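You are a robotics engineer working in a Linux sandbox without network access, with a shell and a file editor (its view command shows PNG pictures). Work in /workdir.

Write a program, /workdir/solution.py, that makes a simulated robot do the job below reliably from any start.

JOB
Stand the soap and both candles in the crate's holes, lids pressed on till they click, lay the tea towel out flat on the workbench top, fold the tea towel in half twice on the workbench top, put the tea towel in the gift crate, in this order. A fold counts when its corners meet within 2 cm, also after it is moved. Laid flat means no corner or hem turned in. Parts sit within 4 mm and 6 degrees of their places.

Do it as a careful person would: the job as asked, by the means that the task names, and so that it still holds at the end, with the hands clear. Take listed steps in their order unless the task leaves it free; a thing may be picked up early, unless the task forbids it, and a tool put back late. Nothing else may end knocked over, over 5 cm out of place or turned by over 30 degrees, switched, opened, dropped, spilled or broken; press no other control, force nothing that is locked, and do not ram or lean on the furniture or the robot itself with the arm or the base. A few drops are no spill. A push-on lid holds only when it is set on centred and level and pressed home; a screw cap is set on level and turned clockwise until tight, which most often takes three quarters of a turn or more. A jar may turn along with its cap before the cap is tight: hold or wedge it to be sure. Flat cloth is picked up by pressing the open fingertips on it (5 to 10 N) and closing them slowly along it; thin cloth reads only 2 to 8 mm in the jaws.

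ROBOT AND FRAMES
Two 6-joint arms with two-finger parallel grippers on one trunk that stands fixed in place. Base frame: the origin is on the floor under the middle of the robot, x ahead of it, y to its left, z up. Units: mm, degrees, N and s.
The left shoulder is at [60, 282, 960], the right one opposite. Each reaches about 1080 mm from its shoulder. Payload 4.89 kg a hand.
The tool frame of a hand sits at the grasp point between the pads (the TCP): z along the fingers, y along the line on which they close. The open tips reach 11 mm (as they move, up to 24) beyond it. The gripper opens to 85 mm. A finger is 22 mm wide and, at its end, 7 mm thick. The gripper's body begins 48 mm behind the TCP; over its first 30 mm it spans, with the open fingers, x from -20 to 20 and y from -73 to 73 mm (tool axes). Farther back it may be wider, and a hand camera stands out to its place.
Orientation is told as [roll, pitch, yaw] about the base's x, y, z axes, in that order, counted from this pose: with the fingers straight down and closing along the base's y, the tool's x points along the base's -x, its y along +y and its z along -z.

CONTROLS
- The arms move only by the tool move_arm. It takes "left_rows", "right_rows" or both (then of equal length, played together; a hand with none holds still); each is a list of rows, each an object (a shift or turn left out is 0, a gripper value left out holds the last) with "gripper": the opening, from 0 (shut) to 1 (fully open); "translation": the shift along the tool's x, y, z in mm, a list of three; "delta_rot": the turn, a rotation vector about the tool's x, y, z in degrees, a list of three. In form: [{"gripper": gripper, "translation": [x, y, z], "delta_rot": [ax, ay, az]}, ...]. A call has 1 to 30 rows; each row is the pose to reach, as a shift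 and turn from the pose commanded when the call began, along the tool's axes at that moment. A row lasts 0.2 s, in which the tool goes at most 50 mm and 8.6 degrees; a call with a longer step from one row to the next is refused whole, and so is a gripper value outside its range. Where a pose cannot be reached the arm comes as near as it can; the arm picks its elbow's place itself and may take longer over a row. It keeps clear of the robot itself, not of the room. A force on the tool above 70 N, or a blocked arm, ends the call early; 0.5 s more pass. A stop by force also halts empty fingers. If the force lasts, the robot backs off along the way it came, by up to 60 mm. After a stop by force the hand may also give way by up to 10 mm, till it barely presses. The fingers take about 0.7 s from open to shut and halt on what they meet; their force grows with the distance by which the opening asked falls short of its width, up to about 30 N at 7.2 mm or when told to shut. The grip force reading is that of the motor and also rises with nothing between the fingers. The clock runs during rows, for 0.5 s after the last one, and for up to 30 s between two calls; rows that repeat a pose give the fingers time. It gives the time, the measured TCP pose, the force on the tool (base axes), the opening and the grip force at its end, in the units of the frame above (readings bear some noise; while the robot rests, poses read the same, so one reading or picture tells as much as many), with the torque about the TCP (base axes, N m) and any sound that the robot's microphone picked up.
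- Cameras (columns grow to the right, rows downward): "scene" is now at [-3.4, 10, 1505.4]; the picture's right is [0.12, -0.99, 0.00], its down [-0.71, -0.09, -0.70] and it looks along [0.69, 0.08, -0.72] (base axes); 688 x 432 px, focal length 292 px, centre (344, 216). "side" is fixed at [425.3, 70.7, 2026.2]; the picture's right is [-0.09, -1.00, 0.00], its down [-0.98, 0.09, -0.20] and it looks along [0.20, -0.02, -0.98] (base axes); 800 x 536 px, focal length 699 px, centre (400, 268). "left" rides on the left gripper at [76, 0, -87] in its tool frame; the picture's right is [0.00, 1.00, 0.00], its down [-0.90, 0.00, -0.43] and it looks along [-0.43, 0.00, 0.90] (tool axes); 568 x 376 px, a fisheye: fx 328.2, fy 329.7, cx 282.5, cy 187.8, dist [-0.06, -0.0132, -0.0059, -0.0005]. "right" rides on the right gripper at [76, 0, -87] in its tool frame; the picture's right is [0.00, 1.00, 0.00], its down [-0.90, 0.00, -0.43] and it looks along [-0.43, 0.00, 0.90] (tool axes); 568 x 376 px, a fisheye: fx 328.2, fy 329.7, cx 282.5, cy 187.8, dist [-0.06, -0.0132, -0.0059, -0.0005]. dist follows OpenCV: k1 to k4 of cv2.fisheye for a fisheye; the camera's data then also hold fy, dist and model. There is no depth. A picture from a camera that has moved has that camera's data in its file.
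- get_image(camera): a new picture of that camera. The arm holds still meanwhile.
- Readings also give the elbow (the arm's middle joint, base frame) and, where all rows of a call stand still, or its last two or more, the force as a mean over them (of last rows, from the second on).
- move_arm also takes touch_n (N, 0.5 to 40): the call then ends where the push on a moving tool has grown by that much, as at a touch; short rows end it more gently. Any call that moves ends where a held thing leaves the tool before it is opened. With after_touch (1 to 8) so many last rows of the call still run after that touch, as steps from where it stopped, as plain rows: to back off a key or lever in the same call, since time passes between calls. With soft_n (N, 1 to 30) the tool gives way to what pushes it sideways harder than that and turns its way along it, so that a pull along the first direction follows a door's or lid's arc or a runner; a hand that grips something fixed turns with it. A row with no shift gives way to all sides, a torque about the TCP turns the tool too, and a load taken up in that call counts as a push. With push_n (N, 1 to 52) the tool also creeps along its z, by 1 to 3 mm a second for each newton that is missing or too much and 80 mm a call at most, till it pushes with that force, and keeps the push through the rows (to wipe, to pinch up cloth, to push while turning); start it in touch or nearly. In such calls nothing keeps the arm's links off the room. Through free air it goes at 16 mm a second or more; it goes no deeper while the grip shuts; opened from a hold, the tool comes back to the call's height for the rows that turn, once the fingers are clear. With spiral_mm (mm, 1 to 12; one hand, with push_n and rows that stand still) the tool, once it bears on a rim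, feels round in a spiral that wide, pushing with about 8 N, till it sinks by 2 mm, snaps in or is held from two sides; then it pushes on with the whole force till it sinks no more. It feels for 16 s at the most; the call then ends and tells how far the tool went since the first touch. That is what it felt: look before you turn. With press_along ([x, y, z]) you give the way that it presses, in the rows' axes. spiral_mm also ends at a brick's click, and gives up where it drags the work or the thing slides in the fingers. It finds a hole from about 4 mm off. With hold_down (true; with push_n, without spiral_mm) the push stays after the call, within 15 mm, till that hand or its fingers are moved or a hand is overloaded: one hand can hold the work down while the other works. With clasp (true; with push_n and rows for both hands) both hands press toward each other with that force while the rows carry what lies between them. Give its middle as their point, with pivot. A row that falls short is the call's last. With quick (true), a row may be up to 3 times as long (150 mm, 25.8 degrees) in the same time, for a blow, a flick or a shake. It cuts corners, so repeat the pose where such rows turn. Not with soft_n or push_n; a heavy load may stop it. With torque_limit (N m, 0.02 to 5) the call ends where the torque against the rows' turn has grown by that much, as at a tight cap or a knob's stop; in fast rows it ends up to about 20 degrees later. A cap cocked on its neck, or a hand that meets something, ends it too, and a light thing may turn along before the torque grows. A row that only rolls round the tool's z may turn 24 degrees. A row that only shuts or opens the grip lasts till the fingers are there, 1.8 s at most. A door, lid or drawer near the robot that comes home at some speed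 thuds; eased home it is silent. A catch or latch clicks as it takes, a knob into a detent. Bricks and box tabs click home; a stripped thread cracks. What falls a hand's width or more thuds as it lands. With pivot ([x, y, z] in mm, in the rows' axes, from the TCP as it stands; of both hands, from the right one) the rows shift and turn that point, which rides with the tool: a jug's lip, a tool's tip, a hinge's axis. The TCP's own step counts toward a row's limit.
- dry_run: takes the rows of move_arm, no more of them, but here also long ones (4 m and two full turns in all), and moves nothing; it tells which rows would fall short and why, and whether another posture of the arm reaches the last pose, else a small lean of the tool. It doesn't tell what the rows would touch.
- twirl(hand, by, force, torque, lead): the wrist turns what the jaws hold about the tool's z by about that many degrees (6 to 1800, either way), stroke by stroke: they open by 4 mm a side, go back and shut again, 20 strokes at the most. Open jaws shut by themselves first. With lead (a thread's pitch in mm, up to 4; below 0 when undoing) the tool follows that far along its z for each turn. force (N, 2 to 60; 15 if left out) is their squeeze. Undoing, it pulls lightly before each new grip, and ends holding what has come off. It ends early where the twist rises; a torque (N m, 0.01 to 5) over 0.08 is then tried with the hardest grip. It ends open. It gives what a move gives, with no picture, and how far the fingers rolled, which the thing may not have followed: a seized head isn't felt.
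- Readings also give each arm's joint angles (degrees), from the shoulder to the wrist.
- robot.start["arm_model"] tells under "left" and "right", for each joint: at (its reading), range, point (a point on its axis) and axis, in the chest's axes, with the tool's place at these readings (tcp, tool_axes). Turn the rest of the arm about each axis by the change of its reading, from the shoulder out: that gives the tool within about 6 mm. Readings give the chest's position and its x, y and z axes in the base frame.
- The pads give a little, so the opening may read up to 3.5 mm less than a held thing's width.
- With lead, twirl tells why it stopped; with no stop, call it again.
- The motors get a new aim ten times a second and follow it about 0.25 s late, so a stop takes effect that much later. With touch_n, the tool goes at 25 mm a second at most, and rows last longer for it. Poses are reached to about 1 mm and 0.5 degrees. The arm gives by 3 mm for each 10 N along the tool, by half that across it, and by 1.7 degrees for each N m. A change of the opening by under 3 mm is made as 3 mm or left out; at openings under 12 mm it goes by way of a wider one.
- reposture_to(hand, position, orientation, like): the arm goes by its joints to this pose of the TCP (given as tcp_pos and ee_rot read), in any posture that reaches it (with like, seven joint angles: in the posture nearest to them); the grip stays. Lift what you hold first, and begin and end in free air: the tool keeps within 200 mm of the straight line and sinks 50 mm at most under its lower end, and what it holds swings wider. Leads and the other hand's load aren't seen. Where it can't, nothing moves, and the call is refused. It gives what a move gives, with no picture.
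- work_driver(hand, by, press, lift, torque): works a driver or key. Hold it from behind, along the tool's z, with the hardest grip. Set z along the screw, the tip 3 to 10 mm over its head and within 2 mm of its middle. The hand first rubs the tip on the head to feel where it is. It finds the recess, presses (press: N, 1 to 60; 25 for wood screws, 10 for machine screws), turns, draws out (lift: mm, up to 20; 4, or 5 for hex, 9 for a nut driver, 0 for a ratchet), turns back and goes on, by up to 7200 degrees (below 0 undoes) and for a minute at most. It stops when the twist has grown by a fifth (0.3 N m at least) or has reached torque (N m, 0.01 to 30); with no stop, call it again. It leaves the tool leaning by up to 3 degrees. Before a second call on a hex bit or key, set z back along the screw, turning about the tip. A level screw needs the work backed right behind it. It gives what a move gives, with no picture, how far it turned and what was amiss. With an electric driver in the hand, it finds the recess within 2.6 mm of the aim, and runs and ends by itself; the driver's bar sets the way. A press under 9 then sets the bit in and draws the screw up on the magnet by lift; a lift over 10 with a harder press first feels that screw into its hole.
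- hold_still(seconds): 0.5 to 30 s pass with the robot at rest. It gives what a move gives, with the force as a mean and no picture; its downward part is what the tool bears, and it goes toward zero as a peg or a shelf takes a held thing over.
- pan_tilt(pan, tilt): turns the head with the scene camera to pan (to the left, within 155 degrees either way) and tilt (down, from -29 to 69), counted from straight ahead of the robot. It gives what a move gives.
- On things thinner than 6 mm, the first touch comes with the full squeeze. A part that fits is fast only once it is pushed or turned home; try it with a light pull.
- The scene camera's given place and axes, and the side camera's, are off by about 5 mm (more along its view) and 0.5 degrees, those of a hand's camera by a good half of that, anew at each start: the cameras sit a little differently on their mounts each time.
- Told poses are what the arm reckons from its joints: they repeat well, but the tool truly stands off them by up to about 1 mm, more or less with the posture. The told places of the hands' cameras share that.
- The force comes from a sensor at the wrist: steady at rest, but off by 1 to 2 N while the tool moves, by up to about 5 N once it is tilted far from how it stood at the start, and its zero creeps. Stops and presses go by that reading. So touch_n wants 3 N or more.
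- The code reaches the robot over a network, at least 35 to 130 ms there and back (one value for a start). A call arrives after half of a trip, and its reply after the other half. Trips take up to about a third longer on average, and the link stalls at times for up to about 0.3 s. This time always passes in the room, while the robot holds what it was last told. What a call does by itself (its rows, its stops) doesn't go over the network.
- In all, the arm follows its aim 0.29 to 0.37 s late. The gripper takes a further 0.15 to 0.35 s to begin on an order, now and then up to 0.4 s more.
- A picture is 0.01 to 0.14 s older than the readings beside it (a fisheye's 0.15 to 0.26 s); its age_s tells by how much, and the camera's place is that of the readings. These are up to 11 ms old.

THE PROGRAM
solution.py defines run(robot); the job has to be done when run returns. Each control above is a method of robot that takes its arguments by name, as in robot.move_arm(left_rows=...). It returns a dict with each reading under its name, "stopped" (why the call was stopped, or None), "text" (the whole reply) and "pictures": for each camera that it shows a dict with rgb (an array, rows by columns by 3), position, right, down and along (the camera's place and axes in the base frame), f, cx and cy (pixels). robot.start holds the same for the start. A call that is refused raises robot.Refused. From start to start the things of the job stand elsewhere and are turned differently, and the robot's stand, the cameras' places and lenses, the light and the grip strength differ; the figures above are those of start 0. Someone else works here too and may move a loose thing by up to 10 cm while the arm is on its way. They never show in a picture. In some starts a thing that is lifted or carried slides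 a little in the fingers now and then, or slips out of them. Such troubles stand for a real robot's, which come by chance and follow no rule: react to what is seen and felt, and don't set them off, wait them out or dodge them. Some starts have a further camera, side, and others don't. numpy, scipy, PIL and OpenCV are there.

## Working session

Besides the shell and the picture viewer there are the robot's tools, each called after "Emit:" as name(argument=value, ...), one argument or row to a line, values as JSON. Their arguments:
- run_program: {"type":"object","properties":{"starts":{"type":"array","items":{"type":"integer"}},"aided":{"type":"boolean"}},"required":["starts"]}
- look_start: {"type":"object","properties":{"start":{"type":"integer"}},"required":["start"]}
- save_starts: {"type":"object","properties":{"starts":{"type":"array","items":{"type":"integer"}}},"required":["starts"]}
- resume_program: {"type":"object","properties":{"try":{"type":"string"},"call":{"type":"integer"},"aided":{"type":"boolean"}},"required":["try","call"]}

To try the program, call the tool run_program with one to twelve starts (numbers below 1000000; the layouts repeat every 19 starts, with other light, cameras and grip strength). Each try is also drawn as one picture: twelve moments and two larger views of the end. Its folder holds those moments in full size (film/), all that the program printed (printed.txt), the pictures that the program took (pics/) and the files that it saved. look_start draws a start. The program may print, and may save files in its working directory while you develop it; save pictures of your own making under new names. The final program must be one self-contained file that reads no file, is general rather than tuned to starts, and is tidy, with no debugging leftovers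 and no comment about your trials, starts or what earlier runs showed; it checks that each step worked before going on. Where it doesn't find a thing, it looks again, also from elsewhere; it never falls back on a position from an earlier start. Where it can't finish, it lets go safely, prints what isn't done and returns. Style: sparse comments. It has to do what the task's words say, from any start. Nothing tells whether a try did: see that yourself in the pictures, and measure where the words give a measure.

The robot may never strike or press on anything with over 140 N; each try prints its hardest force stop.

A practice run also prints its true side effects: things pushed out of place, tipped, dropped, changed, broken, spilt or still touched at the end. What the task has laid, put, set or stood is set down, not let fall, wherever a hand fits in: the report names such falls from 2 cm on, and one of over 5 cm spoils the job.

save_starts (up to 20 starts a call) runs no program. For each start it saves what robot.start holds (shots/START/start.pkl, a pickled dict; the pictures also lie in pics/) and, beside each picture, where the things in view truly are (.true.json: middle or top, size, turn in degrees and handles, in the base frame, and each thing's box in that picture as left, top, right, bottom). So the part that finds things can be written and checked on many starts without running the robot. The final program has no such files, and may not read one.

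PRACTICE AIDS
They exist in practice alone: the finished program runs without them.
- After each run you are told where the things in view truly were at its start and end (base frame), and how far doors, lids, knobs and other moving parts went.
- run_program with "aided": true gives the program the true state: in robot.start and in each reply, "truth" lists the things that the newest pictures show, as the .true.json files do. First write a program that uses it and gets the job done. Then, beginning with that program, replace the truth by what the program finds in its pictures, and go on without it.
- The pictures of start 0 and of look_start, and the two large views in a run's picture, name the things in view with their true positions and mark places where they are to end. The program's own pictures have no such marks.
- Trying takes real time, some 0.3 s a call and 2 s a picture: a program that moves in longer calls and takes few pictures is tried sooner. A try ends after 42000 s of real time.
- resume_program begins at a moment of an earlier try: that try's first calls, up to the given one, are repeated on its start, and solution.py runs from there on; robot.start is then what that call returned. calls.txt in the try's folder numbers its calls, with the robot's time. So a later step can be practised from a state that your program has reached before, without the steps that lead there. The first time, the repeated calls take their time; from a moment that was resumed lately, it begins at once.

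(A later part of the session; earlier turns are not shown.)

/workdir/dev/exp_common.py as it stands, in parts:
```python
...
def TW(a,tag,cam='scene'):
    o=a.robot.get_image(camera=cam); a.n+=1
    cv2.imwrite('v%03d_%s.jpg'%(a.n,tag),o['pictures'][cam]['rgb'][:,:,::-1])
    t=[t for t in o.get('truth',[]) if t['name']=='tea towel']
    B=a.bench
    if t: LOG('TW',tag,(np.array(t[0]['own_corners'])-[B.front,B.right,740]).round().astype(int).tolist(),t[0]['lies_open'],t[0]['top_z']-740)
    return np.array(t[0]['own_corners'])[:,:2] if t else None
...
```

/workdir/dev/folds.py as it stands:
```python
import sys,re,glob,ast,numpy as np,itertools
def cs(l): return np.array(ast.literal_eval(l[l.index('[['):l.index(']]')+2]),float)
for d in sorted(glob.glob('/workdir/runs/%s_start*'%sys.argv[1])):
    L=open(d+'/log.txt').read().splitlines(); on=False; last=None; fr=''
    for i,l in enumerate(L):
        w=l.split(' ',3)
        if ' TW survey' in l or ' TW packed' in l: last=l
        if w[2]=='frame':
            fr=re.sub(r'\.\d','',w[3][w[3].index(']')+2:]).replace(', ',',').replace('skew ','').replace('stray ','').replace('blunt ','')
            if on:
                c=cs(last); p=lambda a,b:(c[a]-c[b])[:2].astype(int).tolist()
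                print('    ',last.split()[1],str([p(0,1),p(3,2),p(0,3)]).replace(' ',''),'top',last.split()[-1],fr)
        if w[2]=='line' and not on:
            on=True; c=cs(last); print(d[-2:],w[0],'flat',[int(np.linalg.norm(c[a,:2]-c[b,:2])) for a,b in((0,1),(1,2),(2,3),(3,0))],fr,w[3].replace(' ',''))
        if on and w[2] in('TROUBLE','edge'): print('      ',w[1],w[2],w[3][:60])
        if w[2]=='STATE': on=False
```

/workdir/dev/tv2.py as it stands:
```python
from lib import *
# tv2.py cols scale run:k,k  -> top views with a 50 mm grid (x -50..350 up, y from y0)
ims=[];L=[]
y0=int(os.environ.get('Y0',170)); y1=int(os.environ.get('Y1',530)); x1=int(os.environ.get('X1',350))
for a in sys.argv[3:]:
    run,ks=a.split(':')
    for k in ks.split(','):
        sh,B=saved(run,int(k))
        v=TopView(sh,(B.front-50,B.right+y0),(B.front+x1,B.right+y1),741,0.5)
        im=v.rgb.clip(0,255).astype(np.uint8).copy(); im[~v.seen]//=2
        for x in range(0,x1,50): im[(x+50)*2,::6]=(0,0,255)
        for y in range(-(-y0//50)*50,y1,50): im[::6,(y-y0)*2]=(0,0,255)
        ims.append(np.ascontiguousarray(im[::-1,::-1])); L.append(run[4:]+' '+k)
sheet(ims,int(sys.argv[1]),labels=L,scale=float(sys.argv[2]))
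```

Emit:
run_program(
  starts=[21,22,25,29,31,32,33,34,35,36,37,38],
  aided=true,
)

```text
start 21: the program ran to its end; ended at 1236 s after 543 calls; force stops 1, the hardest at 79 N; side effects: none; picture: runs/055_start21/film.png
truly, at the start (base frame, mm): green potted candle middle [537.0, 231.0, 770.0], turned -14.0 degrees; green potted candle middle [715.0, 188.0, 770.0], turned -14.0 degrees; purple soap bar middle [620.0, 183.0, 770.0], turned -6.0 degrees; wooden candle lid middle [535.0, 132.0, 756.0], turned -14.0 degrees; wooden candle lid middle [671.0, 99.0, 756.0], turned -14.0 degrees; tea towel middle [647.0, -420.0, 765.0], its own corners [[623.0, -433.0, 741.0], [760.0, -403.0, 741.0], [636.0, -349.0, 777.0], [479.0, -421.0, 741.0]], 18% lying open; workbench top top [648.0, 10.0, 740.0], turned -90.0 degrees; gift crate top [615.0, 164.0, 746.0], turned -14.0 degrees; candle pyramid leaflet middle [851.0, 230.0, 991.0], turned -90.0 degrees; gift crate middle [623.0, 198.0, 756.0], turned -14.0 degrees; ribbon rack leaflet middle [851.0, -210.0, 991.0], turned -90.0 degrees
truly, at the end (base frame, mm): green potted candle middle [555.0, 326.0, 770.0], turned -14.0 degrees; green potted candle middle [744.0, 279.0, 770.0], turned -14.0 degrees; purple soap bar middle [649.0, 303.0, 770.0], turned -14.0 degrees; wooden candle lid middle [555.0, 325.0, 798.0], turned -11.0 degrees; wooden candle lid middle [744.0, 279.0, 797.0], turned -10.0 degrees; tea towel middle [502.0, -245.0, 730.0], its own corners [[640.0, -17.0, 757.0], [650.0, -478.0, 750.0], [398.0, -480.0, 664.0], [407.0, -16.0, 661.0]], 77% lying open; workbench top top [648.0, 10.0, 740.0], turned -90.0 degrees; gift crate top [615.0, 162.0, 746.0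], turned -14.0 degrees; gift crate middle [623.0, 196.0, 756.0], turned -14.0 degrees
Stopped: the time is up
Not done: lay the towel out flat
Not done: fold the towel once
Not done: fold the towel again
Not done: put the towel in the crate

start 22: the program ran to its end; ended at 1236 s after 538 calls; force stops 0; side effects: none; picture: runs/055_start22/film.png
truly, at the start (base frame, mm): green potted candle middle [681.0, 288.0, 770.0], turned -99.0 degrees; green potted candle middle [653.0, 106.0, 770.0], turned -99.0 degrees; purple soap bar middle [640.0, 201.0, 770.0], turned -91.0 degrees; wooden candle lid middle [581.0, 281.0, 756.0], turned -99.0 degrees; wooden candle lid middle [560.0, 142.0, 756.0], turned -99.0 degrees; tea towel middle [733.0, -318.0, 764.0], its own corners [[703.0, -338.0, 741.0], [844.0, -314.0, 741.0], [756.0, -257.0, 764.0], [578.0, -306.0, 741.0]], 18% lying open; workbench top top [697.0, 110.0, 740.0], turned -90.0 degrees; gift crate top [620.0, 204.0, 746.0], turned -99.0 degrees; candle pyramid leaflet middle [901.0, 330.0, 991.0], turned -90.0 degrees; gift crate middle [655.0, 199.0, 756.0], turned -99.0 degrees; ribbon rack leaflet middle [901.0, -110.0, 991.0], turned -90.0 degrees
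truly, at the end (base frame, mm): green potted candle middle [780.0, 282.0, 770.0], turned -98.0 degrees; green potted candle middle [754.0, 89.0, 770.0], turned -98.0 degrees; purple soap bar middle [767.0, 186.0, 770.0], turned -98.0 degrees; wooden candle lid middle [780.0, 282.0, 797.0], turned -98.0 degrees; wooden candle lid middle [754.0, 89.0, 797.0], turned -98.0 degrees; tea towel middle [564.0, -144.0, 751.0], its own corners [[696.0, 39.0, 750.0], [488.0, -280.0, 767.0], [527.0, -355.0, 741.0], [561.0, 53.0, 741.0]], 36% lying open; workbench top top [697.0, 110.0, 740.0], turned -90.0 degrees; gift crate top [623.0, 204.0, 746.0], turned -98.0 degrees
Stopped: the time is up
Not done: lay the towel out flat
Not done: fold the towel once
Not done: fold the towel again
Not done: put the towel in the crate

start 25: the program ran to its end; ended at 1261 s after 558 calls; force stops 0; side effects: none; picture: runs/055_start25/film.png
truly, at the start (base frame, mm): green potted candle middle [622.0, 235.0, 770.0], turned 91.0 degrees; green potted candle middle [619.0, 419.0, 770.0], turned 91.0 degrees; purple soap bar middle [647.0, 327.0, 770.0], turned 99.0 degrees; wooden candle lid middle [718.0, 258.0, 756.0], turned 91.0 degrees; wooden candle lid middle [716.0, 398.0, 756.0], turned 91.0 degrees; tea towel middle [619.0, -313.0, 764.0], its own corners [[618.0, -351.0, 741.0], [710.0, -240.0, 741.0], [589.0, -252.0, 757.0], [481.0, -411.0, 741.0]], 19% lying open; workbench top top [648.0, 160.0, 740.0], turned -90.0 degrees; gift crate top [667.0, 327.0, 746.0], turned 91.0 degrees; ribbon rack leaflet middle [851.0, -60.0, 991.0], turned -90.0 degrees; candle pyramid leaflet middle [851.0, 380.0, 991.0], turned -90.0 degrees; gift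 crate middle [632.0, 327.0, 756.0], turned 91.0 degrees; yellow baby t-shirt middle [678.0, 650.0, 763.0], its own corners (two of the hem, then the upper outer ends) [[734.0, 601.0, 775.0], [582.0, 600.0, 742.0], [664.0, 746.0, 741.0], [753.0, 618.0, 767.0]], the middle of its top edge [745.0, 605.0, 742.0], 25% lying open
truly, at the end (base frame, mm): green potted candle middle [522.0, 231.0, 770.0], turned 90.0 degrees; green potted candle middle [521.0, 425.0, 770.0], turned 90.0 degrees; purple soap bar middle [522.0, 328.0, 770.0], turned 91.0 degrees; wooden candle lid middle [522.0, 231.0, 797.0], turned 90.0 degrees; wooden candle lid middle [521.0, 425.0, 797.0], turned 90.0 degrees; tea towel middle [658.0, 325.0, 749.0], its own corners [[590.0, 441.0, 748.0], [593.0, 442.0, 747.0], [593.0, 441.0, 756.0], [589.0, 445.0, 755.0]], 26% lying open; workbench top top [648.0, 160.0, 740.0], turned -90.0 degrees; gift crate top [667.0, 329.0, 746.0], turned 90.0 degrees; thread spool middle [489.0, -626.0, 935.0], turned -179.0 degrees; gift crate middle [632.0, 329.0, 756.0], turned 90.0 degrees

start 29: the program ran to its end; ended at 1226 s after 524 calls; force stops 0; side effects: none; picture: runs/055_start29/film.png
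truly, at the start (base frame, mm): green potted candle middle [617.0, 412.0, 770.0], turned -90.0 degrees; green potted candle middle [617.0, 228.0, 770.0], turned -90.0 degrees; purple soap bar middle [590.0, 320.0, 770.0], turned -82.0 degrees; wooden candle lid middle [520.0, 390.0, 756.0], turned -90.0 degrees; wooden candle lid middle [520.0, 250.0, 756.0], turned -90.0 degrees; tea towel middle [657.0, -373.0, 764.0], its own corners [[639.0, -407.0, 741.0], [755.0, -323.0, 741.0], [637.0, -308.0, 762.0], [513.0, -433.0, 741.0]], 18% lying open; workbench top top [648.0, 110.0, 740.0], turned -90.0 degrees; gift crate top [570.0, 320.0, 746.0], turned -90.0 degrees; candle pyramid leaflet middle [851.0, 330.0, 991.0], turned -90.0 degrees; gift crate middle [605.0, 320.0, 756.0], turned -90.0 degrees; ribbon rack leaflet middle [851.0, -110.0, 991.0], turned -90.0 degrees; yellow baby t-shirt middle [678.0, 600.0, 763.0], its own corners (two of the hem, then the upper outer ends) [[734.0, 551.0, 775.0], [582.0, 550.0, 742.0], [664.0, 696.0, 741.0], [753.0, 568.0, 767.0]], the middle of its top edge [745.0, 555.0, 742.0], 25% lying open
truly, at the end (base frame, mm): green potted candle middle [715.0, 418.0, 770.0], turned -90.0 degrees; green potted candle middle [715.0, 223.0, 770.0], turned -90.0 degrees; purple soap bar middle [715.0, 320.0, 770.0], turned -90.0 degrees; wooden candle lid middle [715.0, 418.0, 797.0], turned -90.0 degrees; wooden candle lid middle [715.0, 223.0, 797.0], turned -90.0 degrees; tea towel middle [502.0, -133.0, 730.0], its own corners [[650.0, -373.0, 741.0], [623.0, 65.0, 741.0], [403.0, 101.0, 665.0], [409.0, -359.0, 662.0]], 78% lying open; workbench top top [648.0, 110.0, 740.0], turned -90.0 degrees; gift crate top [570.0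, 320.0, 746.0], turned -90.0 degrees; gift crate middle [605.0, 320.0, 756.0], turned -90.0 degrees
Stopped: the time is up
Not done: lay the towel out flat
Not done: fold the towel once
Not done: fold the towel again
Not done: put the towel in the crate

start 31: the program ran to its end; ended at 1246 s after 521 calls; force stops 0; side effects: none; picture: runs/055_start31/film.png
truly, at the start (base frame, mm): green potted candle middle [636.0, 80.0, 770.0], turned 101.0 degrees; green potted candle middle [600.0, 261.0, 770.0], turned 101.0 degrees; purple soap bar middle [645.0, 176.0, 770.0], turned 109.0 degrees; wooden candle lid middle [727.0, 121.0, 756.0], turned 101.0 degrees; wooden candle lid middle [700.0, 258.0, 756.0], turned 101.0 degrees; tea towel middle [651.0, -380.0, 763.0], its own corners [[629.0, -407.0, 741.0], [754.0, -332.0, 741.0], [630.0, -317.0, 773.0], [497.0, -425.0, 741.0]], 18% lying open; workbench top top [648.0, 110.0, 740.0], turned -90.0 degrees; gift crate top [664.0, 180.0, 746.0], turned 101.0 degrees; ribbon rack leaflet middle [851.0, -110.0, 991.0], turned -90.0 degrees; gift crate middle [630.0, 173.0, 756.0], turned 101.0 degrees; candle pyramid leaflet middle [851.0, 330.0, 991.0], turned -90.0 degrees
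truly, at the end (base frame, mm): green potted candle middle [541.0, 58.0, 770.0], turned 99.0 degrees; green potted candle middle [509.0, 249.0, 770.0], turned 100.0 degrees; purple soap bar middle [525.0, 154.0, 770.0], turned 100.0 degrees; wooden candle lid middle [541.0, 58.0, 797.0], turned 99.0 degrees; wooden candle lid middle [509.0, 249.0, 798.0], turned 100.0 degrees; tea towel middle [529.0, -161.0, 746.0], its own corners [[539.0, 0.0, 743.0], [525.0, -340.0, 742.0], [626.0, -390.0, 741.0], [642.0, 6.0, 741.0]], 50% lying open; workbench top top [648.0, 110.0, 740.0], turned -90.0 degrees; gift crate top [668.0, 178.0, 746.0], turned 100.0 degrees
Stopped: the time is up
Not done: lay the towel out flat
Not done: fold the towel once
Not done: fold the towel again
Not done: put the towel in the crate

start 32: the program ran to its end; ended at 736 s after 314 calls; force stops 0; side effects: none; picture: runs/055_start32/film.png
truly, at the start (base frame, mm): green potted candle middle [668.0, 474.0, 770.0], turned -90.0 degrees; green potted candle middle [668.0, 290.0, 770.0], turned -90.0 degrees; purple soap bar middle [641.0, 382.0, 770.0], turned -82.0 degrees; wooden candle lid middle [571.0, 452.0, 756.0], turned -90.0 degrees; wooden candle lid middle [571.0, 312.0, 756.0], turned -90.0 degrees; tea towel middle [602.0, -181.0, 763.0], its own corners [[572.0, -201.0, 741.0], [717.0, -156.0, 741.0], [585.0, -120.0, 777.0], [432.0, -201.0, 741.0]], 19% lying open; workbench top top [648.0, 210.0, 740.0], turned -90.0 degrees; gift crate top [621.0, 382.0, 746.0], turned -90.0 degrees; ribbon rack leaflet middle [851.0, -10.0, 991.0], turned -90.0 degrees; candle pyramid leaflet middle [851.0, 430.0, 991.0], turned -90.0 degrees; gift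 crate middle [656.0, 382.0, 756.0], turned -90.0 degrees
truly, at the end (base frame, mm): green potted candle middle [766.0, 481.0, 770.0], turned -90.0 degrees; green potted candle middle [768.0, 287.0, 770.0], turned -90.0 degrees; purple soap bar middle [767.0, 384.0, 770.0], turned -90.0 degrees; wooden candle lid middle [767.0, 481.0, 798.0], turned -90.0 degrees; wooden candle lid middle [768.0, 287.0, 797.0], turned -90.0 degrees; tea towel middle [626.0, 382.0, 749.0], its own corners [[548.0, 493.0, 748.0], [550.0, 496.0, 747.0], [547.0, 491.0, 754.0], [544.0, 492.0, 750.0]], 26% lying open; workbench top top [648.0, 210.0, 740.0], turned -90.0 degrees; gift crate top [621.0, 383.0, 746.0], turned -90.0 degrees; thread spool middle [489.0, -576.0, 935.0], turned -179.0 degrees; paint bottle middle [472.0, -536.0, 739.0], turned -163.0 degrees

start 33: the program ran to its end; ended at 1283 s after 557 calls; force stops 0; side effects: none; picture: runs/055_start33/film.png
truly, at the start (base frame, mm): green potted candle middle [626.0, 171.0, 770.0], turned 86.0 degrees; green potted candle middle [638.0, 354.0, 770.0], turned 86.0 degrees; purple soap bar middle [659.0, 261.0, 770.0], turned 94.0 degrees; wooden candle lid middle [724.0, 186.0, 756.0], turned 86.0 degrees; wooden candle lid middle [734.0, 326.0, 756.0], turned 86.0 degrees; tea towel middle [684.0, -299.0, 765.0], its own corners [[678.0, -331.0, 741.0], [769.0, -223.0, 741.0], [653.0, -237.0, 763.0], [548.0, -383.0, 741.0]], 18% lying open; workbench top top [648.0, 160.0, 740.0], turned -90.0 degrees; gift crate top [679.0, 259.0, 746.0], turned 86.0 degrees; candle pyramid leaflet middle [851.0, 380.0, 991.0], turned -90.0 degrees; ribbon rack leaflet middle [851.0, -60.0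, 991.0], turned -90.0 degrees; gift crate middle [644.0, 262.0, 756.0], turned 86.0 degrees; yellow baby t-shirt middle [678.0, 650.0, 763.0], its own corners (two of the hem, then the upper outer ends) [[734.0, 601.0, 775.0], [582.0, 600.0, 742.0], [664.0, 746.0, 741.0], [753.0, 618.0, 767.0]], the middle of its top edge [745.0, 605.0, 742.0], 25% lying open
truly, at the end (base frame, mm): green potted candle middle [526.0, 174.0, 770.0], turned 87.0 degrees; green potted candle middle [537.0, 368.0, 770.0], turned 101.0 degrees; purple soap bar middle [531.0, 270.0, 770.0], turned 86.0 degrees; wooden candle lid middle [526.0, 174.0, 797.0], turned 86.0 degrees; wooden candle lid middle [537.0, 368.0, 797.0], turned 83.0 degrees; tea towel middle [501.0, -93.0, 731.0], its own corners [[656.0, -325.0, 749.0], [604.0, 96.0, 741.0], [408.0, 140.0, 662.0], [395.0, -320.0, 667.0]], 75% lying open; workbench top top [648.0, 160.0, 740.0], turned -90.0 degrees; gift crate top [676.0, 262.0, 746.0], turned 87.0 degrees
Stopped: the time is up
Not done: lay the towel out flat
Not done: fold the towel once
Not done: fold the towel again
Not done: put the towel in the crate

start 34: the program ran to its end; ended at 1248 s after 532 calls; force stops 0; side effects: none; picture: runs/055_start34/film.png
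truly, at the start (base frame, mm): green potted candle middle [782.0, 248.0, 770.0], turned 171.0 degrees; green potted candle middle [600.0, 277.0, 770.0], turned 171.0 degrees; purple soap bar middle [695.0, 290.0, 770.0], turned 179.0 degrees; wooden candle lid middle [776.0, 348.0, 756.0], turned 171.0 degrees; wooden candle lid middle [637.0, 370.0, 756.0], turned 171.0 degrees; tea towel middle [668.0, -328.0, 765.0], its own corners [[655.0, -356.0, 741.0], [742.0, -240.0, 741.0], [620.0, -288.0, 781.0], [552.0, -434.0, 741.0]], 19% lying open; workbench top top [698.0, 110.0, 740.0], turned -90.0 degrees; gift crate top [699.0, 309.0, 746.0], turned 171.0 degrees; ribbon rack leaflet middle [901.0, -110.0, 991.0], turned -90.0 degrees; gift crate middle [693.0, 275.0, 756.0], turned 171.0 degrees; candle pyramid leaflet middle [901.0, 330.0, 991.0], turned -90.0 degrees; yellow baby t-shirt middle [728.0, 600.0, 763.0], its own corners (two of the hem, then the upper outer ends) [[784.0, 551.0, 775.0], [632.0, 550.0, 742.0], [714.0, 696.0, 741.0], [803.0, 568.0, 767.0]], the middle of its top edge [795.0, 555.0, 742.0], 25% lying open
truly, at the end (base frame, mm): green potted candle middle [767.0, 148.0, 770.0], turned 170.0 degrees; green potted candle middle [577.0, 181.0, 770.0], turned 171.0 degrees; purple soap bar middle [672.0, 164.0, 770.0], turned 170.0 degrees; wooden candle lid middle [767.0, 148.0, 797.0], turned 170.0 degrees; wooden candle lid middle [577.0, 181.0, 797.0], turned 170.0 degrees; tea towel middle [554.0, -141.0, 752.0], its own corners [[488.0, -359.0, 741.0], [664.0, 15.0, 754.0], [503.0, 88.0, 741.0], [581.0, -367.0, 741.0]], 31% lying open; workbench top top [698.0, 110.0, 740.0], turned -90.0 degrees; gift crate top [696.0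, 308.0, 746.0], turned 170.0 degrees
Stopped: the time is up
Not done: lay the towel out flat
Not done: fold the towel once
Not done: fold the towel again
Not done: put the towel in the crate

start 35: the program ran to its end; ended at 1200 s after 516 calls; force stops 0; side effects: none; picture: runs/055_start35/film.png
truly, at the start (base frame, mm): green potted candle middle [767.0, 412.0, 770.0], turned -90.0 degrees; green potted candle middle [767.0, 228.0, 770.0], turned -90.0 degrees; purple soap bar middle [740.0, 320.0, 770.0], turned -82.0 degrees; wooden candle lid middle [670.0, 390.0, 756.0], turned -90.0 degrees; wooden candle lid middle [670.0, 250.0, 756.0], turned -90.0 degrees; tea towel middle [819.0, -371.0, 763.0], its own corners [[801.0, -395.0, 741.0], [916.0, -301.0, 741.0], [780.0, -312.0, 772.0], [704.0, -458.0, 741.0]], 18% lying open; workbench top top [798.0, 110.0, 740.0], turned -90.0 degrees; gift crate top [720.0, 320.0, 746.0], turned -90.0 degrees; candle pyramid leaflet middle [1001.0, 330.0, 991.0], turned -90.0 degrees; gift crate middle [755.0, 320.0, 756.0], turned -90.0 degrees; yellow baby t-shirt middle [828.0, 600.0, 763.0], its own corners (two of the hem, then the upper outer ends) [[884.0, 551.0, 775.0], [732.0, 550.0, 742.0], [814.0, 696.0, 741.0], [903.0, 568.0, 767.0]], the middle of its top edge [895.0, 555.0, 742.0], 25% lying open
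truly, at the end (base frame, mm): green potted candle middle [865.0, 416.0, 770.0], turned -91.0 degrees; green potted candle middle [866.0, 222.0, 770.0], turned -89.0 degrees; purple soap bar middle [866.0, 320.0, 770.0], turned -90.0 degrees; wooden candle lid middle [865.0, 416.0, 797.0], turned -90.0 degrees; wooden candle lid middle [866.0, 222.0, 797.0], turned -86.0 degrees; tea towel middle [685.0, -133.0, 746.0], its own corners [[644.0, -370.0, 741.0], [649.0, 73.0, 744.0], [807.0, 107.0, 742.0], [770.0, -353.0, 741.0]], 57% lying open; workbench top top [798.0, 110.0, 740.0], turned -90.0 degrees; gift crate top [720.0, 320.0, 746.0], turned -90.0 degrees; gift crate middle [755.0, 320.0, 756.0], turned -90.0 degrees
Stopped: the time is up
Not done: lay the towel out flat
Not done: fold the towel once
Not done: fold the towel again
Not done: put the towel in the crate

start 36: the program ran to its end; ended at 1198 s after 533 calls; force stops 0; side effects: none; picture: runs/055_start36/film.png
truly, at the start (base frame, mm): green potted candle middle [629.0, 197.0, 770.0], turned -48.0 degrees; green potted candle middle [753.0, 61.0, 770.0], turned -48.0 degrees; purple soap bar middle [671.0, 111.0, 770.0], turned -40.0 degrees; wooden candle lid middle [572.0, 116.0, 756.0], turned -48.0 degrees; wooden candle lid middle [666.0, 12.0, 756.0], turned -48.0 degrees; tea towel middle [715.0, -431.0, 765.0], its own corners [[698.0, -460.0, 741.0], [824.0, -386.0, 741.0], [679.0, -371.0, 772.0], [578.0, -486.0, 741.0]], 17% lying open; workbench top top [698.0, 60.0, 740.0], turned -90.0 degrees; gift crate top [656.0, 98.0, 746.0], turned -48.0 degrees; ribbon rack leaflet middle [901.0, -160.0, 991.0], turned -90.0 degrees; candle pyramid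 leaflet middle [901.0, 280.0, 991.0], turned -90.0 degrees; gift crate middle [682.0, 121.0, 756.0], turned -48.0 degrees
truly, at the end (base frame, mm): green potted candle middle [698.0, 267.0, 770.0], turned -49.0 degrees; green potted candle middle [830.0, 123.0, 770.0], turned -47.0 degrees; purple soap bar middle [764.0, 195.0, 770.0], turned -47.0 degrees; wooden candle lid middle [698.0, 267.0, 797.0], turned -47.0 degrees; wooden candle lid middle [830.0, 123.0, 797.0], turned -47.0 degrees; tea towel middle [549.0, -198.0, 731.0], its own corners [[461.0, 40.0, 663.0], [454.0, -426.0, 660.0], [700.0, -431.0, 741.0], [654.0, -85.0, 756.0]], 69% lying open; workbench top top [698.0, 60.0, 740.0], turned -90.0 degrees; gift crate top [656.0, 96.0, 746.0], turned -48.0 degrees
Stopped: the time is up
Not done: lay the towel out flat
Not done: fold the towel once
Not done: fold the towel again
Not done: put the towel in the crate

start 37: the program ran to its end; ended at 1199 s after 534 calls; force stops 0; side effects: none; picture: runs/055_start37/film.png
truly, at the start (base frame, mm): green potted candle middle [490.0, 226.0, 770.0], turned 4.0 degrees; green potted candle middle [674.0, 239.0, 770.0], turned 4.0 degrees; purple soap bar middle [584.0, 206.0, 770.0], turned 12.0 degrees; wooden candle lid middle [519.0, 131.0, 756.0], turned 4.0 degrees; wooden candle lid middle [659.0, 141.0, 756.0], turned 4.0 degrees; tea towel middle [714.0, -427.0, 764.0], its own corners [[699.0, -454.0, 741.0], [810.0, -360.0, 741.0], [671.0, -374.0, 777.0], [566.0, -495.0, 741.0]], 19% lying open; workbench top top [648.0, 60.0, 740.0], turned -90.0 degrees; gift crate top [586.0, 186.0, 746.0], turned 4.0 degrees; candle pyramid leaflet middle [851.0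, 280.0, 991.0], turned -90.0 degrees; ribbon rack leaflet middle [851.0, -160.0, 991.0], turned -90.0 degrees; yellow baby t-shirt middle [678.0, 550.0, 763.0], its own corners (two of the hem, then the upper outer ends) [[734.0, 501.0, 775.0], [582.0, 500.0, 742.0], [664.0, 646.0, 741.0], [753.0, 518.0, 767.0]], the middle of its top edge [745.0, 505.0, 742.0], 25% lying open; gift crate middle [583.0, 221.0, 756.0], turned 4.0 degrees
truly, at the end (base frame, mm): green potted candle middle [481.0, 322.0, 770.0], turned 4.0 degrees; green potted candle middle [675.0, 336.0, 770.0], turned 3.0 degrees; purple soap bar middle [578.0, 330.0, 770.0], turned 4.0 degrees; wooden candle lid middle [481.0, 322.0, 797.0], turned 4.0 degrees; wooden candle lid middle [675.0, 336.0, 797.0], turned 4.0 degrees; tea towel middle [654.0, -316.0, 757.0], its own corners [[583.0, -313.0, 741.0], [618.0, -265.0, 741.0], [635.0, -402.0, 759.0], [647.0, -431.0, 750.0]], 20% lying open; workbench top top [648.0, 60.0, 740.0], turned -90.0 degrees; gift crate top [588.0, 184.0, 746.0], turned 4.0 degrees; gift crate middle [585.0, 219.0, 756.0], turned 4.0 degrees
Stopped: the time is up
Not done: lay the towel out flat
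Not done: fold the towel once
Not done: fold the towel again
Not done: put the towel in the crate

start 38: the program ran to its end; ended at 707 s after 308 calls; force stops 0; side effects: none; picture: runs/055_start38/film.png
truly, at the start (base frame, mm): green potted candle middle [751.0, 101.0, 770.0], turned 78.0 degrees; green potted candle middle [788.0, 281.0, 770.0], turned 78.0 degrees; purple soap bar middle [796.0, 186.0, 770.0], turned 86.0 degrees; wooden candle lid middle [850.0, 103.0, 756.0], turned 78.0 degrees; wooden candle lid middle [879.0, 240.0, 756.0], turned 78.0 degrees; tea towel middle [767.0, -413.0, 762.0], its own corners [[737.0, -435.0, 741.0], [875.0, -393.0, 741.0], [761.0, -353.0, 772.0], [607.0, -426.0, 741.0]], 18% lying open; workbench top top [798.0, 60.0, 740.0], turned -90.0 degrees; gift crate top [815.0, 182.0, 746.0], turned 78.0 degrees; gift crate middle [781.0, 189.0, 756.0], turned 78.0 degrees; candle pyramid leaflet middle [1001.0, 280.0, 991.0], turned -90.0 degrees; ribbon rack leaflet middle [1001.0, -160.0, 991.0], turned -90.0 degrees
truly, at the end (base frame, mm): green potted candle middle [651.0, 112.0, 770.0], turned 82.0 degrees; green potted candle middle [685.0, 304.0, 770.0], turned 80.0 degrees; purple soap bar middle [667.0, 208.0, 770.0], turned 80.0 degrees; wooden candle lid middle [651.0, 112.0, 797.0], turned 81.0 degrees; wooden candle lid middle [685.0, 304.0, 797.0], turned 80.0 degrees; tea towel middle [813.0, 185.0, 749.0], its own corners [[753.0, 307.0, 748.0], [756.0, 308.0, 747.0], [759.0, 306.0, 752.0], [753.0, 307.0, 750.0]], 26% lying open; workbench top top [798.0, 60.0, 740.0], turned -90.0 degrees; gift crate top [811.0, 182.0, 746.0], turned 80.0 degrees; gift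 crate middle [777.0, 189.0, 756.0], turned 80.0 degrees
```

```bash
cd /workdir; cat > dev/story.py <<'E'
import sys,re,glob,ast,numpy as np
def cs(l): return np.array(ast.literal_eval(l[l.index('[['):l.index(']]')+2]),float)
for d in sorted(glob.glob('/workdir/runs/%s_start*'%sys.argv[1])):
    L=open(d+'/log.txt').read().splitlines(); out=[]; on=False; span=0; t=None
    for i,l in enumerate(L):
        w=l.split(' ',3)+['']
        if w[2]=='STATE': on=True
        if not on: continue
        if ' TW hang' in l:
            c=cs(l); out.append('\n    %s %s H%.0f'%(w[0],w[1],np.linalg.norm(c-[175,330,570],axis=1).min()))
        if ' TW trail' in l: t=cs(l)
        if w[2]=='lowest':
            p=ast.literal_eval(l[l.index('['):l.index(']')+1]); e=np.linalg.norm(t[:,:2]-p,axis=1)[t[:,2]<25]
            out.append('%s%.0f'%('t' if 'True' in l else 'n',e.min() if len(e) else 999))
        if w[2]=='span' and (i+1==len(L) or L[i+1].split()[2]!='span'): out.append('S%.0f'%float(w[3].split()[0]))
        if w[2]=='apex': out.append('X')
        if ' TW before' in l:
            c=cs(l); z=np.sort(c[:,2]); out.append('L%s(%d,%d,%d,%d)'%(w[1],*z))
        if w[2]=='open':
            out.append('o'+w[3].replace(' ','').replace('.0',''))
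        if w[2]=='frame':
            s=ast.literal_eval(re.findall(r'\[[^\]]*\]',l)[1]); v=[float(x) for x in l.split()[-5::2]]
            if s[1]>400 and s[0]>270: out.append('F%s:%.0f/%.0f,%.0f,%.0f'%(w[1],min(s[0],s[2]),min(s[1],s[3]),v[1],v[2]))
        if w[2]=='line': out.append('FOLD')
        if w[2]=='TROUBLE': out.append('!'+w[3][:28].replace('the ','').replace(' ','_'))
    print(d[-2:],' '.join(out))
E
python3 dev/story.py 055; python3 dev/folds.py 055 | cut -c1-130; grep -h creased runs/055*/log.txt | cut -c1-26 | tr '\n' ' '
```

```text
21 
    228 c115 H29 t2 S547 X S409 Lc156(12,92,287,301) o200[7,11] Fc184:318/424,14,17 !stopped_in_row_14_(right_han Fc199:318/420,9,11 S444 Lc224(17,23,275,281) o248[10,15] Fc252:329/476,3,3 FOLD FOLD !towel_does_not_lie_as_it 
    703 c328 H14 !towel's_end_was_not_foun 
    795 c367 H176 n3 n12 t2 
    907 c404 H28 n90 t2 S524 X S432 Lc454(20,70,276,281) o235[-3,17] S468 Lc486(13,15,284,287) o284[-10.5,2] S472 Lc518(1,17,288,292) o289[4,10] !towel_could_not_be_laid_ !time_is_up
22 
    215 c113 H34 n41 n59 n56 S501 X S429 Lc170(18,22,277,281) o290[25,34] Fc198:328/477,3,4 FOLD FOLD !towel_does_not_lie_as_it 
    590 c274 H18 t2 S571 X S436 Lc316(18,28,277,278) o301[31,37] Fc344:327/473,3,4 FOLD !towel_does_not_lie_as_it 
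    852 c390 H192 n5 n3 n1 
    954 c425 H25 n4 t13 S583 !towel_slipped_out 
    1072 c469 H107 t30 S513 X S465 Lc513(55,187,211,276) o335[-38,-10] !towel_could_not_be_laid_ !time_is_up
25 
    242 c126 H28 t13 S546 X S428 Lc168(27,32,282,294) o312[2.3,25] Fc196:325/478,2,3 FOLD !towel_does_not_lie_as_it 
    512 c242 H165 t6 
    579 c267 H28 t0 S530 X S439 Lc310(26,104,283,287) o326[-24,28] 
    731 c332 H39 t1 S532 X S437 Lc375(28,162,282,287) o325[-38,27] S463 Lc407(13,14,289,289) o360[4,16] Fc435:326/478,4,6 FOLD FOLD FOLD
29 
    192 c99 H11 t4 S549 X S450 Lc140(18,25,273,281) o322[26.6,31] Fc168:327/476,5,8 S458 Lc191(15,21,270,276) o336[28,32] Fc210:327/476,4,7 FOLD FOLD FOLD 
    763 c341 H91 t4 
    829 c364 H21 n45 n41 n31 S532 X S448 Lc419(21,39,276,287) o320[19.6,29] Fc447:327/479,20,28 S474 Lc468(21,39,265,275) o354[26,31] Fc487:327/476,19,27 S466 Lc508(20,40,263,274) o339[26,30] !towel_could_not_be_laid_ !time_is_up
31 
    223 c114 H36 n35 n24 n37 
    336 c150 H30 t4 S475 X S431 Lc193(22,171,268,277) o291[-38,-1] S461 Lc225(13,15,281,292) o332[9,21] Fc244:327/474,3,3 FOLD FOLD !towel_does_not_lie_as_it 
    789 c347 H13 n70 n66 n51 
    901 c383 H121 t2 
    960 c407 H31 n24 n2 n25 S536 X S437 Lc464(24,78,277,281) o301[-19,25] S465 Lc496(19,42,289,292) o337[-10,14] !towel_could_not_be_laid_ !time_is_up
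32 
    234 c114 H31 n28 n41 t4 S544 X S416 Lc172(16,18,280,284) o205[22,24] Fc200:328/477,2,4 FOLD FOLD FOLD
33 
    228 c114 H44 n4 t3 S546 X S415 Lc163(25,30,256,277) o299[4,14] Fc191:326/476,20,28 S461 Lc212(15,42,270,278) o356[2,10] Fc231:326/480,21,30 S458 Lc254(15,38,270,277) o353[11,14.4] Fc273:327/476,20,27 S458 Lc296(13,40,272,278) o356[11,14] Fc315:328/476,21,29 
    729 c328 H23 t3 S552 X S364 Lc370(32,100,246,287) o236[-23,2] 
    888 c392 H8 t77 S484 X S439 Lc435(33,144,284,287) o331[-38,7] 
    1041 c456 H15 t4 S584 !towel_slipped_out 
    1133 c491 H28 t2 S558 X S449 Lc533(26,80,273,283) o342[2,15] !towel_could_not_be_laid_ !time_is_up
34 
    245 c122 H36 t43 S479 X S422 Lc167(19,28,277,299) o275[23,34] Fc195:328/478,3,4 FOLD !towel_does_not_lie_as_it 
    521 c242 H33 n92 n96 t2 S553 X S443 Lc297(19,24,277,280) o302[33,38] Fc325:328/478,4,5 FOLD !towel_does_not_lie_as_it 
    837 c371 H197 t3 
    898 c393 H23 n56 t2 !towel_slipped_out 
    1008 c434 H27 n49 n50 t84 S462 X S449 Lc498(123,227,251,295) o314[-38,-38] !towel_could_not_be_laid_ !time_is_up
35 
    191 c102 H16 t1 
    249 c126 H32 t3 S537 X S444 Lc167(16,23,278,284) o309[9,18] Fc195:328/475,4,5 FOLD !stopped_in_row_4_(left_hand) Fc215:320/420,34,8 !towel_does_not_lie_as_it Fc228:321/420,34,9 S467 Lc249(11,13,270,282) o340[11,16.8] Fc277:328/476,2,2 FOLD !towel_does_not_lie_as_it 
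    718 c332 H9 n145 n150 n154 
    826 c368 H181 t2 
    899 c393 H36 n10 n4 n4 !no_corner_of_towel_was_c 
    1059 c456 H43 t4 S546 X S400 Lc499(21,70,276,305) o257[-20,12] !towel_could_not_be_laid_ !time_is_up
36 
    230 c117 H36 t1 
    289 c139 H39 t49 S526 X S449 Lc180(28,133,277,283) o279[-38,4.7] 
    439 c201 H80 t4 S534 X S428 Lc243(25,32,276,283) o255[13,19] Fc262:315/470,14,24 
    604 c273 H45 t3 S545 X S376 Lc314(11,41,275,295) o186[-30,14.4] 
    753 c338 H67 t2 S537 X S442 Lc379(30,44,276,282) o273[11,17] Fc407:327/475,20,29 S461 Lc428(17,41,270,279) o292[10,18] Fc447:326/475,20,28 S462 Lc468(17,41,269,279) o298[9.9,17.1] Fc487:326/476,20,29 S462 Lc508(19,43,271,277) o297[8,17] !towel_could_not_be_laid_ !time_is_up
37 
    232 c118 H24 t2 S532 X S440 Lc163(11,20,281,290) o272[17,24] Fc191:328/476,2,4 FOLD FOLD !towel_does_not_lie_as_it !towel_does_not_lie_as_it 
    606 c284 H116 n210 n226 n200 
    717 c320 H206 t9 
    776 c342 H22 !towel's_end_was_not_foun 
    841 c368 H164 n11 n11 n6 
    949 c403 H9 !towel's_end_was_not_foun !towel_could_not_be_pinch Fc455:349/512,161,144 !towel_could_not_be_pinch !towel_could_not_be_pinch !towel_could_not_be_laid_ !time_is_up
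38 
    232 c116 H36 n27 t29 S484 X S421 Lc166(20,29,278,295) o256[18,28] Fc194:329/477,3,4 FOLD FOLD FOLD
21 533 flat [468, 324, 476, 322] [329,480,330,476] 4 2 3 -179(0,180)(-10,10)(36,35,(-10,20))
     c274 [[-2,0],[-4,-8],[-324,0]] top 15.0 [332,240,331,240] 6 4 4
       c283 edge [-0.4, -7.0] 88.8 1.2
     c305 [[14,4],[-14,-12],[28,16]] top 30.0 [170,248,169,243] 9 8 10
       c305 TROUBLE the towel does not lie as it should
22 430 flat [472, 324, 474, 326] [327,478,328,477] 2 3 4 -180(0,180)(-10,10)(36,35,(-10,20))
     c220 [[-2,8],[2,16],[322,-8]] top 21.0 [328,238,326,237] 1 6 4
       c229 edge [2.5, 2.0] 89.8 1.5
     c251 [[-2,8],[10,8],[-4,2]] top 35.0 [164,241,167,248] 0 10 6
       c251 TROUBLE the towel does not lie as it should
22 758 flat [468, 324, 476, 328] [327,480,326,473] 8 2 3 179(0,180)(-10,10)(36,35,(-10,20))
     c366 [[-10,6],[-6,-4],[-328,10]] top 15.0 [336,237,328,238] 4 4 5
       c366 TROUBLE the towel does not lie as it should
25 408 flat [470, 325, 476, 326] [325,480,328,477] 5 2 3 0(180,0)(10,-10)(36,35,(20,-10))
     c218 [[-29,-12],[3,-4],[-325,0]] top 26.0 [328,237,323,234] 2 4 6
       c218 TROUBLE the towel does not lie as it should
25 974 flat [472, 324, 474, 324] [326,477,326,480] 2 3 5 -1(180,0)(10,-10)(36,35,(20,-10))
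     c466 [[2,2],[5,-6],[324,2]] top 16.0 [330,238,330,239] 0 3 6
       c475 edge [2.4, 1.3] 90.3 -1.8
     c497 [[4,2],[10,-6],[-3,6]] top 14.0 [172,241,165,241] 3 4 6
     c509 [[-4,-2],[-10,6],[3,-6]] top 13.0 [166,237,168,240] 5 3 4
       c518 edge [0.6, -1.4] 88.3 2.3
     c546 [[-2,0],[-4,4],[2,-4]] top 20.0 [161,240,165,234] 2 3 2
29 454 flat [469, 328, 473, 322] [327,479,328,475] 2 4 6 0(180,0)(10,0)(36,35,(20,0))
     c232 [[-2,-2],[-2,-2],[-324,-3]] top 10.0 [327,239,329,240] 1 3 4
       c241 edge [1.0, -0.2] 89.6 -1.2
     c263 [[6,-2],[-2,-2],[12,1]] top 28.0 [158,240,165,245] 1 4 3
     c275 [[-6,2],[2,2],[-10,0]] top 28.0 [170,241,160,237] 4 3 3
       c284 edge [-1.6, -4.6] 89.9 10.4
     c312 [[0,2],[2,1],[-18,1]] top 26.0 [151,247,143,235] 0 3 4
31 560 flat [476, 324, 472, 326] [326,478,327,474] 0 3 3 0(180,0)(10,-10)(36,35,(20,-10))
     c293 [[16,4],[14,-14],[328,-4]] top 18.0 [333,238,331,237] 4 5 7
       c302 edge [1.3, -5.9] 89.7 0.3
     c324 [[16,6],[140,-156],[2,-6]] top 31.0 [155,237,171,248] 19 11 4
       c324 TROUBLE the towel does not lie as it should
32 459 flat [473, 325, 472, 325] [328,478,328,477] 0 2 3 0(180,0)(10,-10)(36,35,(20,-10))
     c222 [[2,2],[5,-1],[324,5]] top 12.0 [332,237,329,241] 2 3 4
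       c231 edge [1.6, -4.9] 90.3 -4.9
     c253 [[2,2],[9,-1],[-6,-2]] top 15.0 [172,240,161,242] 3 3 5
     c265 [[-3,-2],[-9,1],[5,3]] top 15.0 [164,239,168,239] 1 3 4
       c274 edge [1.0, 2.2] 88.3 2.8
     c302 [[-3,-3],[-3,1],[4,1]] top 20.0 [161,240,168,234] 0 2 3
34 415 flat [472, 324, 471, 324] [328,478,328,478] 0 2 3 -180(0,180)(-10,10)(36,35,(-10,20))
     c217 [[2,-2],[3,-4],[325,2]] top 20.0 [329,239,333,241] 2 9 13
       c217 TROUBLE the towel does not lie as it should
34 729 flat [475, 325, 470, 325] [328,479,330,478] 2 3 4 -179(0,180)(-10,10)(36,35,(-10,20))
     c347 [[-2,-3],[-2,-5],[326,0]] top 19.0 [327,240,333,242] 1 8 12
       c347 TROUBLE the towel does not lie as it should
35 421 flat [472, 328, 474, 323] [328,479,328,474] 3 3 4 -180(0,180)(-30,20)(12,35,(-30,30))
       c205 TROUBLE stopped in row 4 (left hand): the held thing left the tool; 
     c215 [[4,430],[0,404],[-324,20]] top 39.0 [321,419,320,440] 17 33 8
       c215 TROUBLE the towel does not lie as it should
35 598 flat [472, 328, 474, 327] [328,480,328,475] 6 2 2 179(0,180)(-30,20)(12,35,(-30,30))
     c308 [[-41,-12],[9,8],[-329,4]] top 27.0 [330,244,327,215] 1 4 4
       c308 TROUBLE the towel does not lie as it should
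37 397 flat [470, 326, 477, 326] [329,479,328,476] 6 2 3 179(0,180)(-10,10)(36,35,(-10,20))
     c213 [[4,0],[2,4],[-326,-3]] top 10.0 [332,238,330,239] 4 3 4
       c222 edge [0.0, -5.9] 89.3 -1.0
     c244 [[4,3],[4,2],[10,11]] top 21.0 [163,239,163,245] 3 5 7
     c256 [[-4,-2],[-4,-2],[-10,-10]] top 22.0 [166,244,167,239] 2 5 8
       c256 TROUBLE the towel does not lie as it should
     c260 [[-4,-2],[-4,-2],[-10,-10]] top 22.0 [166,244,167,240] 3 5 8
       c260 TROUBLE the towel does not lie as it should
38 427 flat [475, 324, 470, 327] [328,481,329,477] 1 3 4 180(0,180)(-20,20)(36,35,(-30,20))
     c216 [[3,0],[-1,-1],[327,-2]] top 7.0 [329,239,330,240] 2 2 4
       c225 edge [0.0, -1.1] 88.4 -2.0
     c247 [[3,-1],[8,-3],[-2,0]] top 15.0 [167,240,164,243] 1 2 3
     c259 [[-3,0],[-8,3],[1,0]] top 15.0 [164,241,166,242] 3 2 2
       c268 edge [-0.4, -1.9] 88.3 0.0
     c296 [[-3,-1],[-6,0],[1,-1]] top 19.0 [162,240,160,235] 3 4 3
1117 c497 creased 9.0 1149 c509 creased 7.5 581 c263 creased 8.3999996 613 c275 creased 4.6999998 593 c253 creased 6.0999999 625 c265 creased 6.6999998 529 c244 creased 11.300000 554 c247 creased 9.8000001 586 c259 creased 4.5999999 
```

```bash
cd /workdir/dev; Y0=40 Y1=640 X1=380 python3 tv2.py 4 0.4 055_start33:190,230 055_start36:406,446 055_start29:446,167 055_start21:183 055_start36:261; cp ../viz/m.png ../viz/m1.png;  python3 tv2.py 4 0.62 055_start22:219,250,365 055_start25:217 055_start34:216,346 055_start35:307 055_start37:255
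```

```text
(no output)
```

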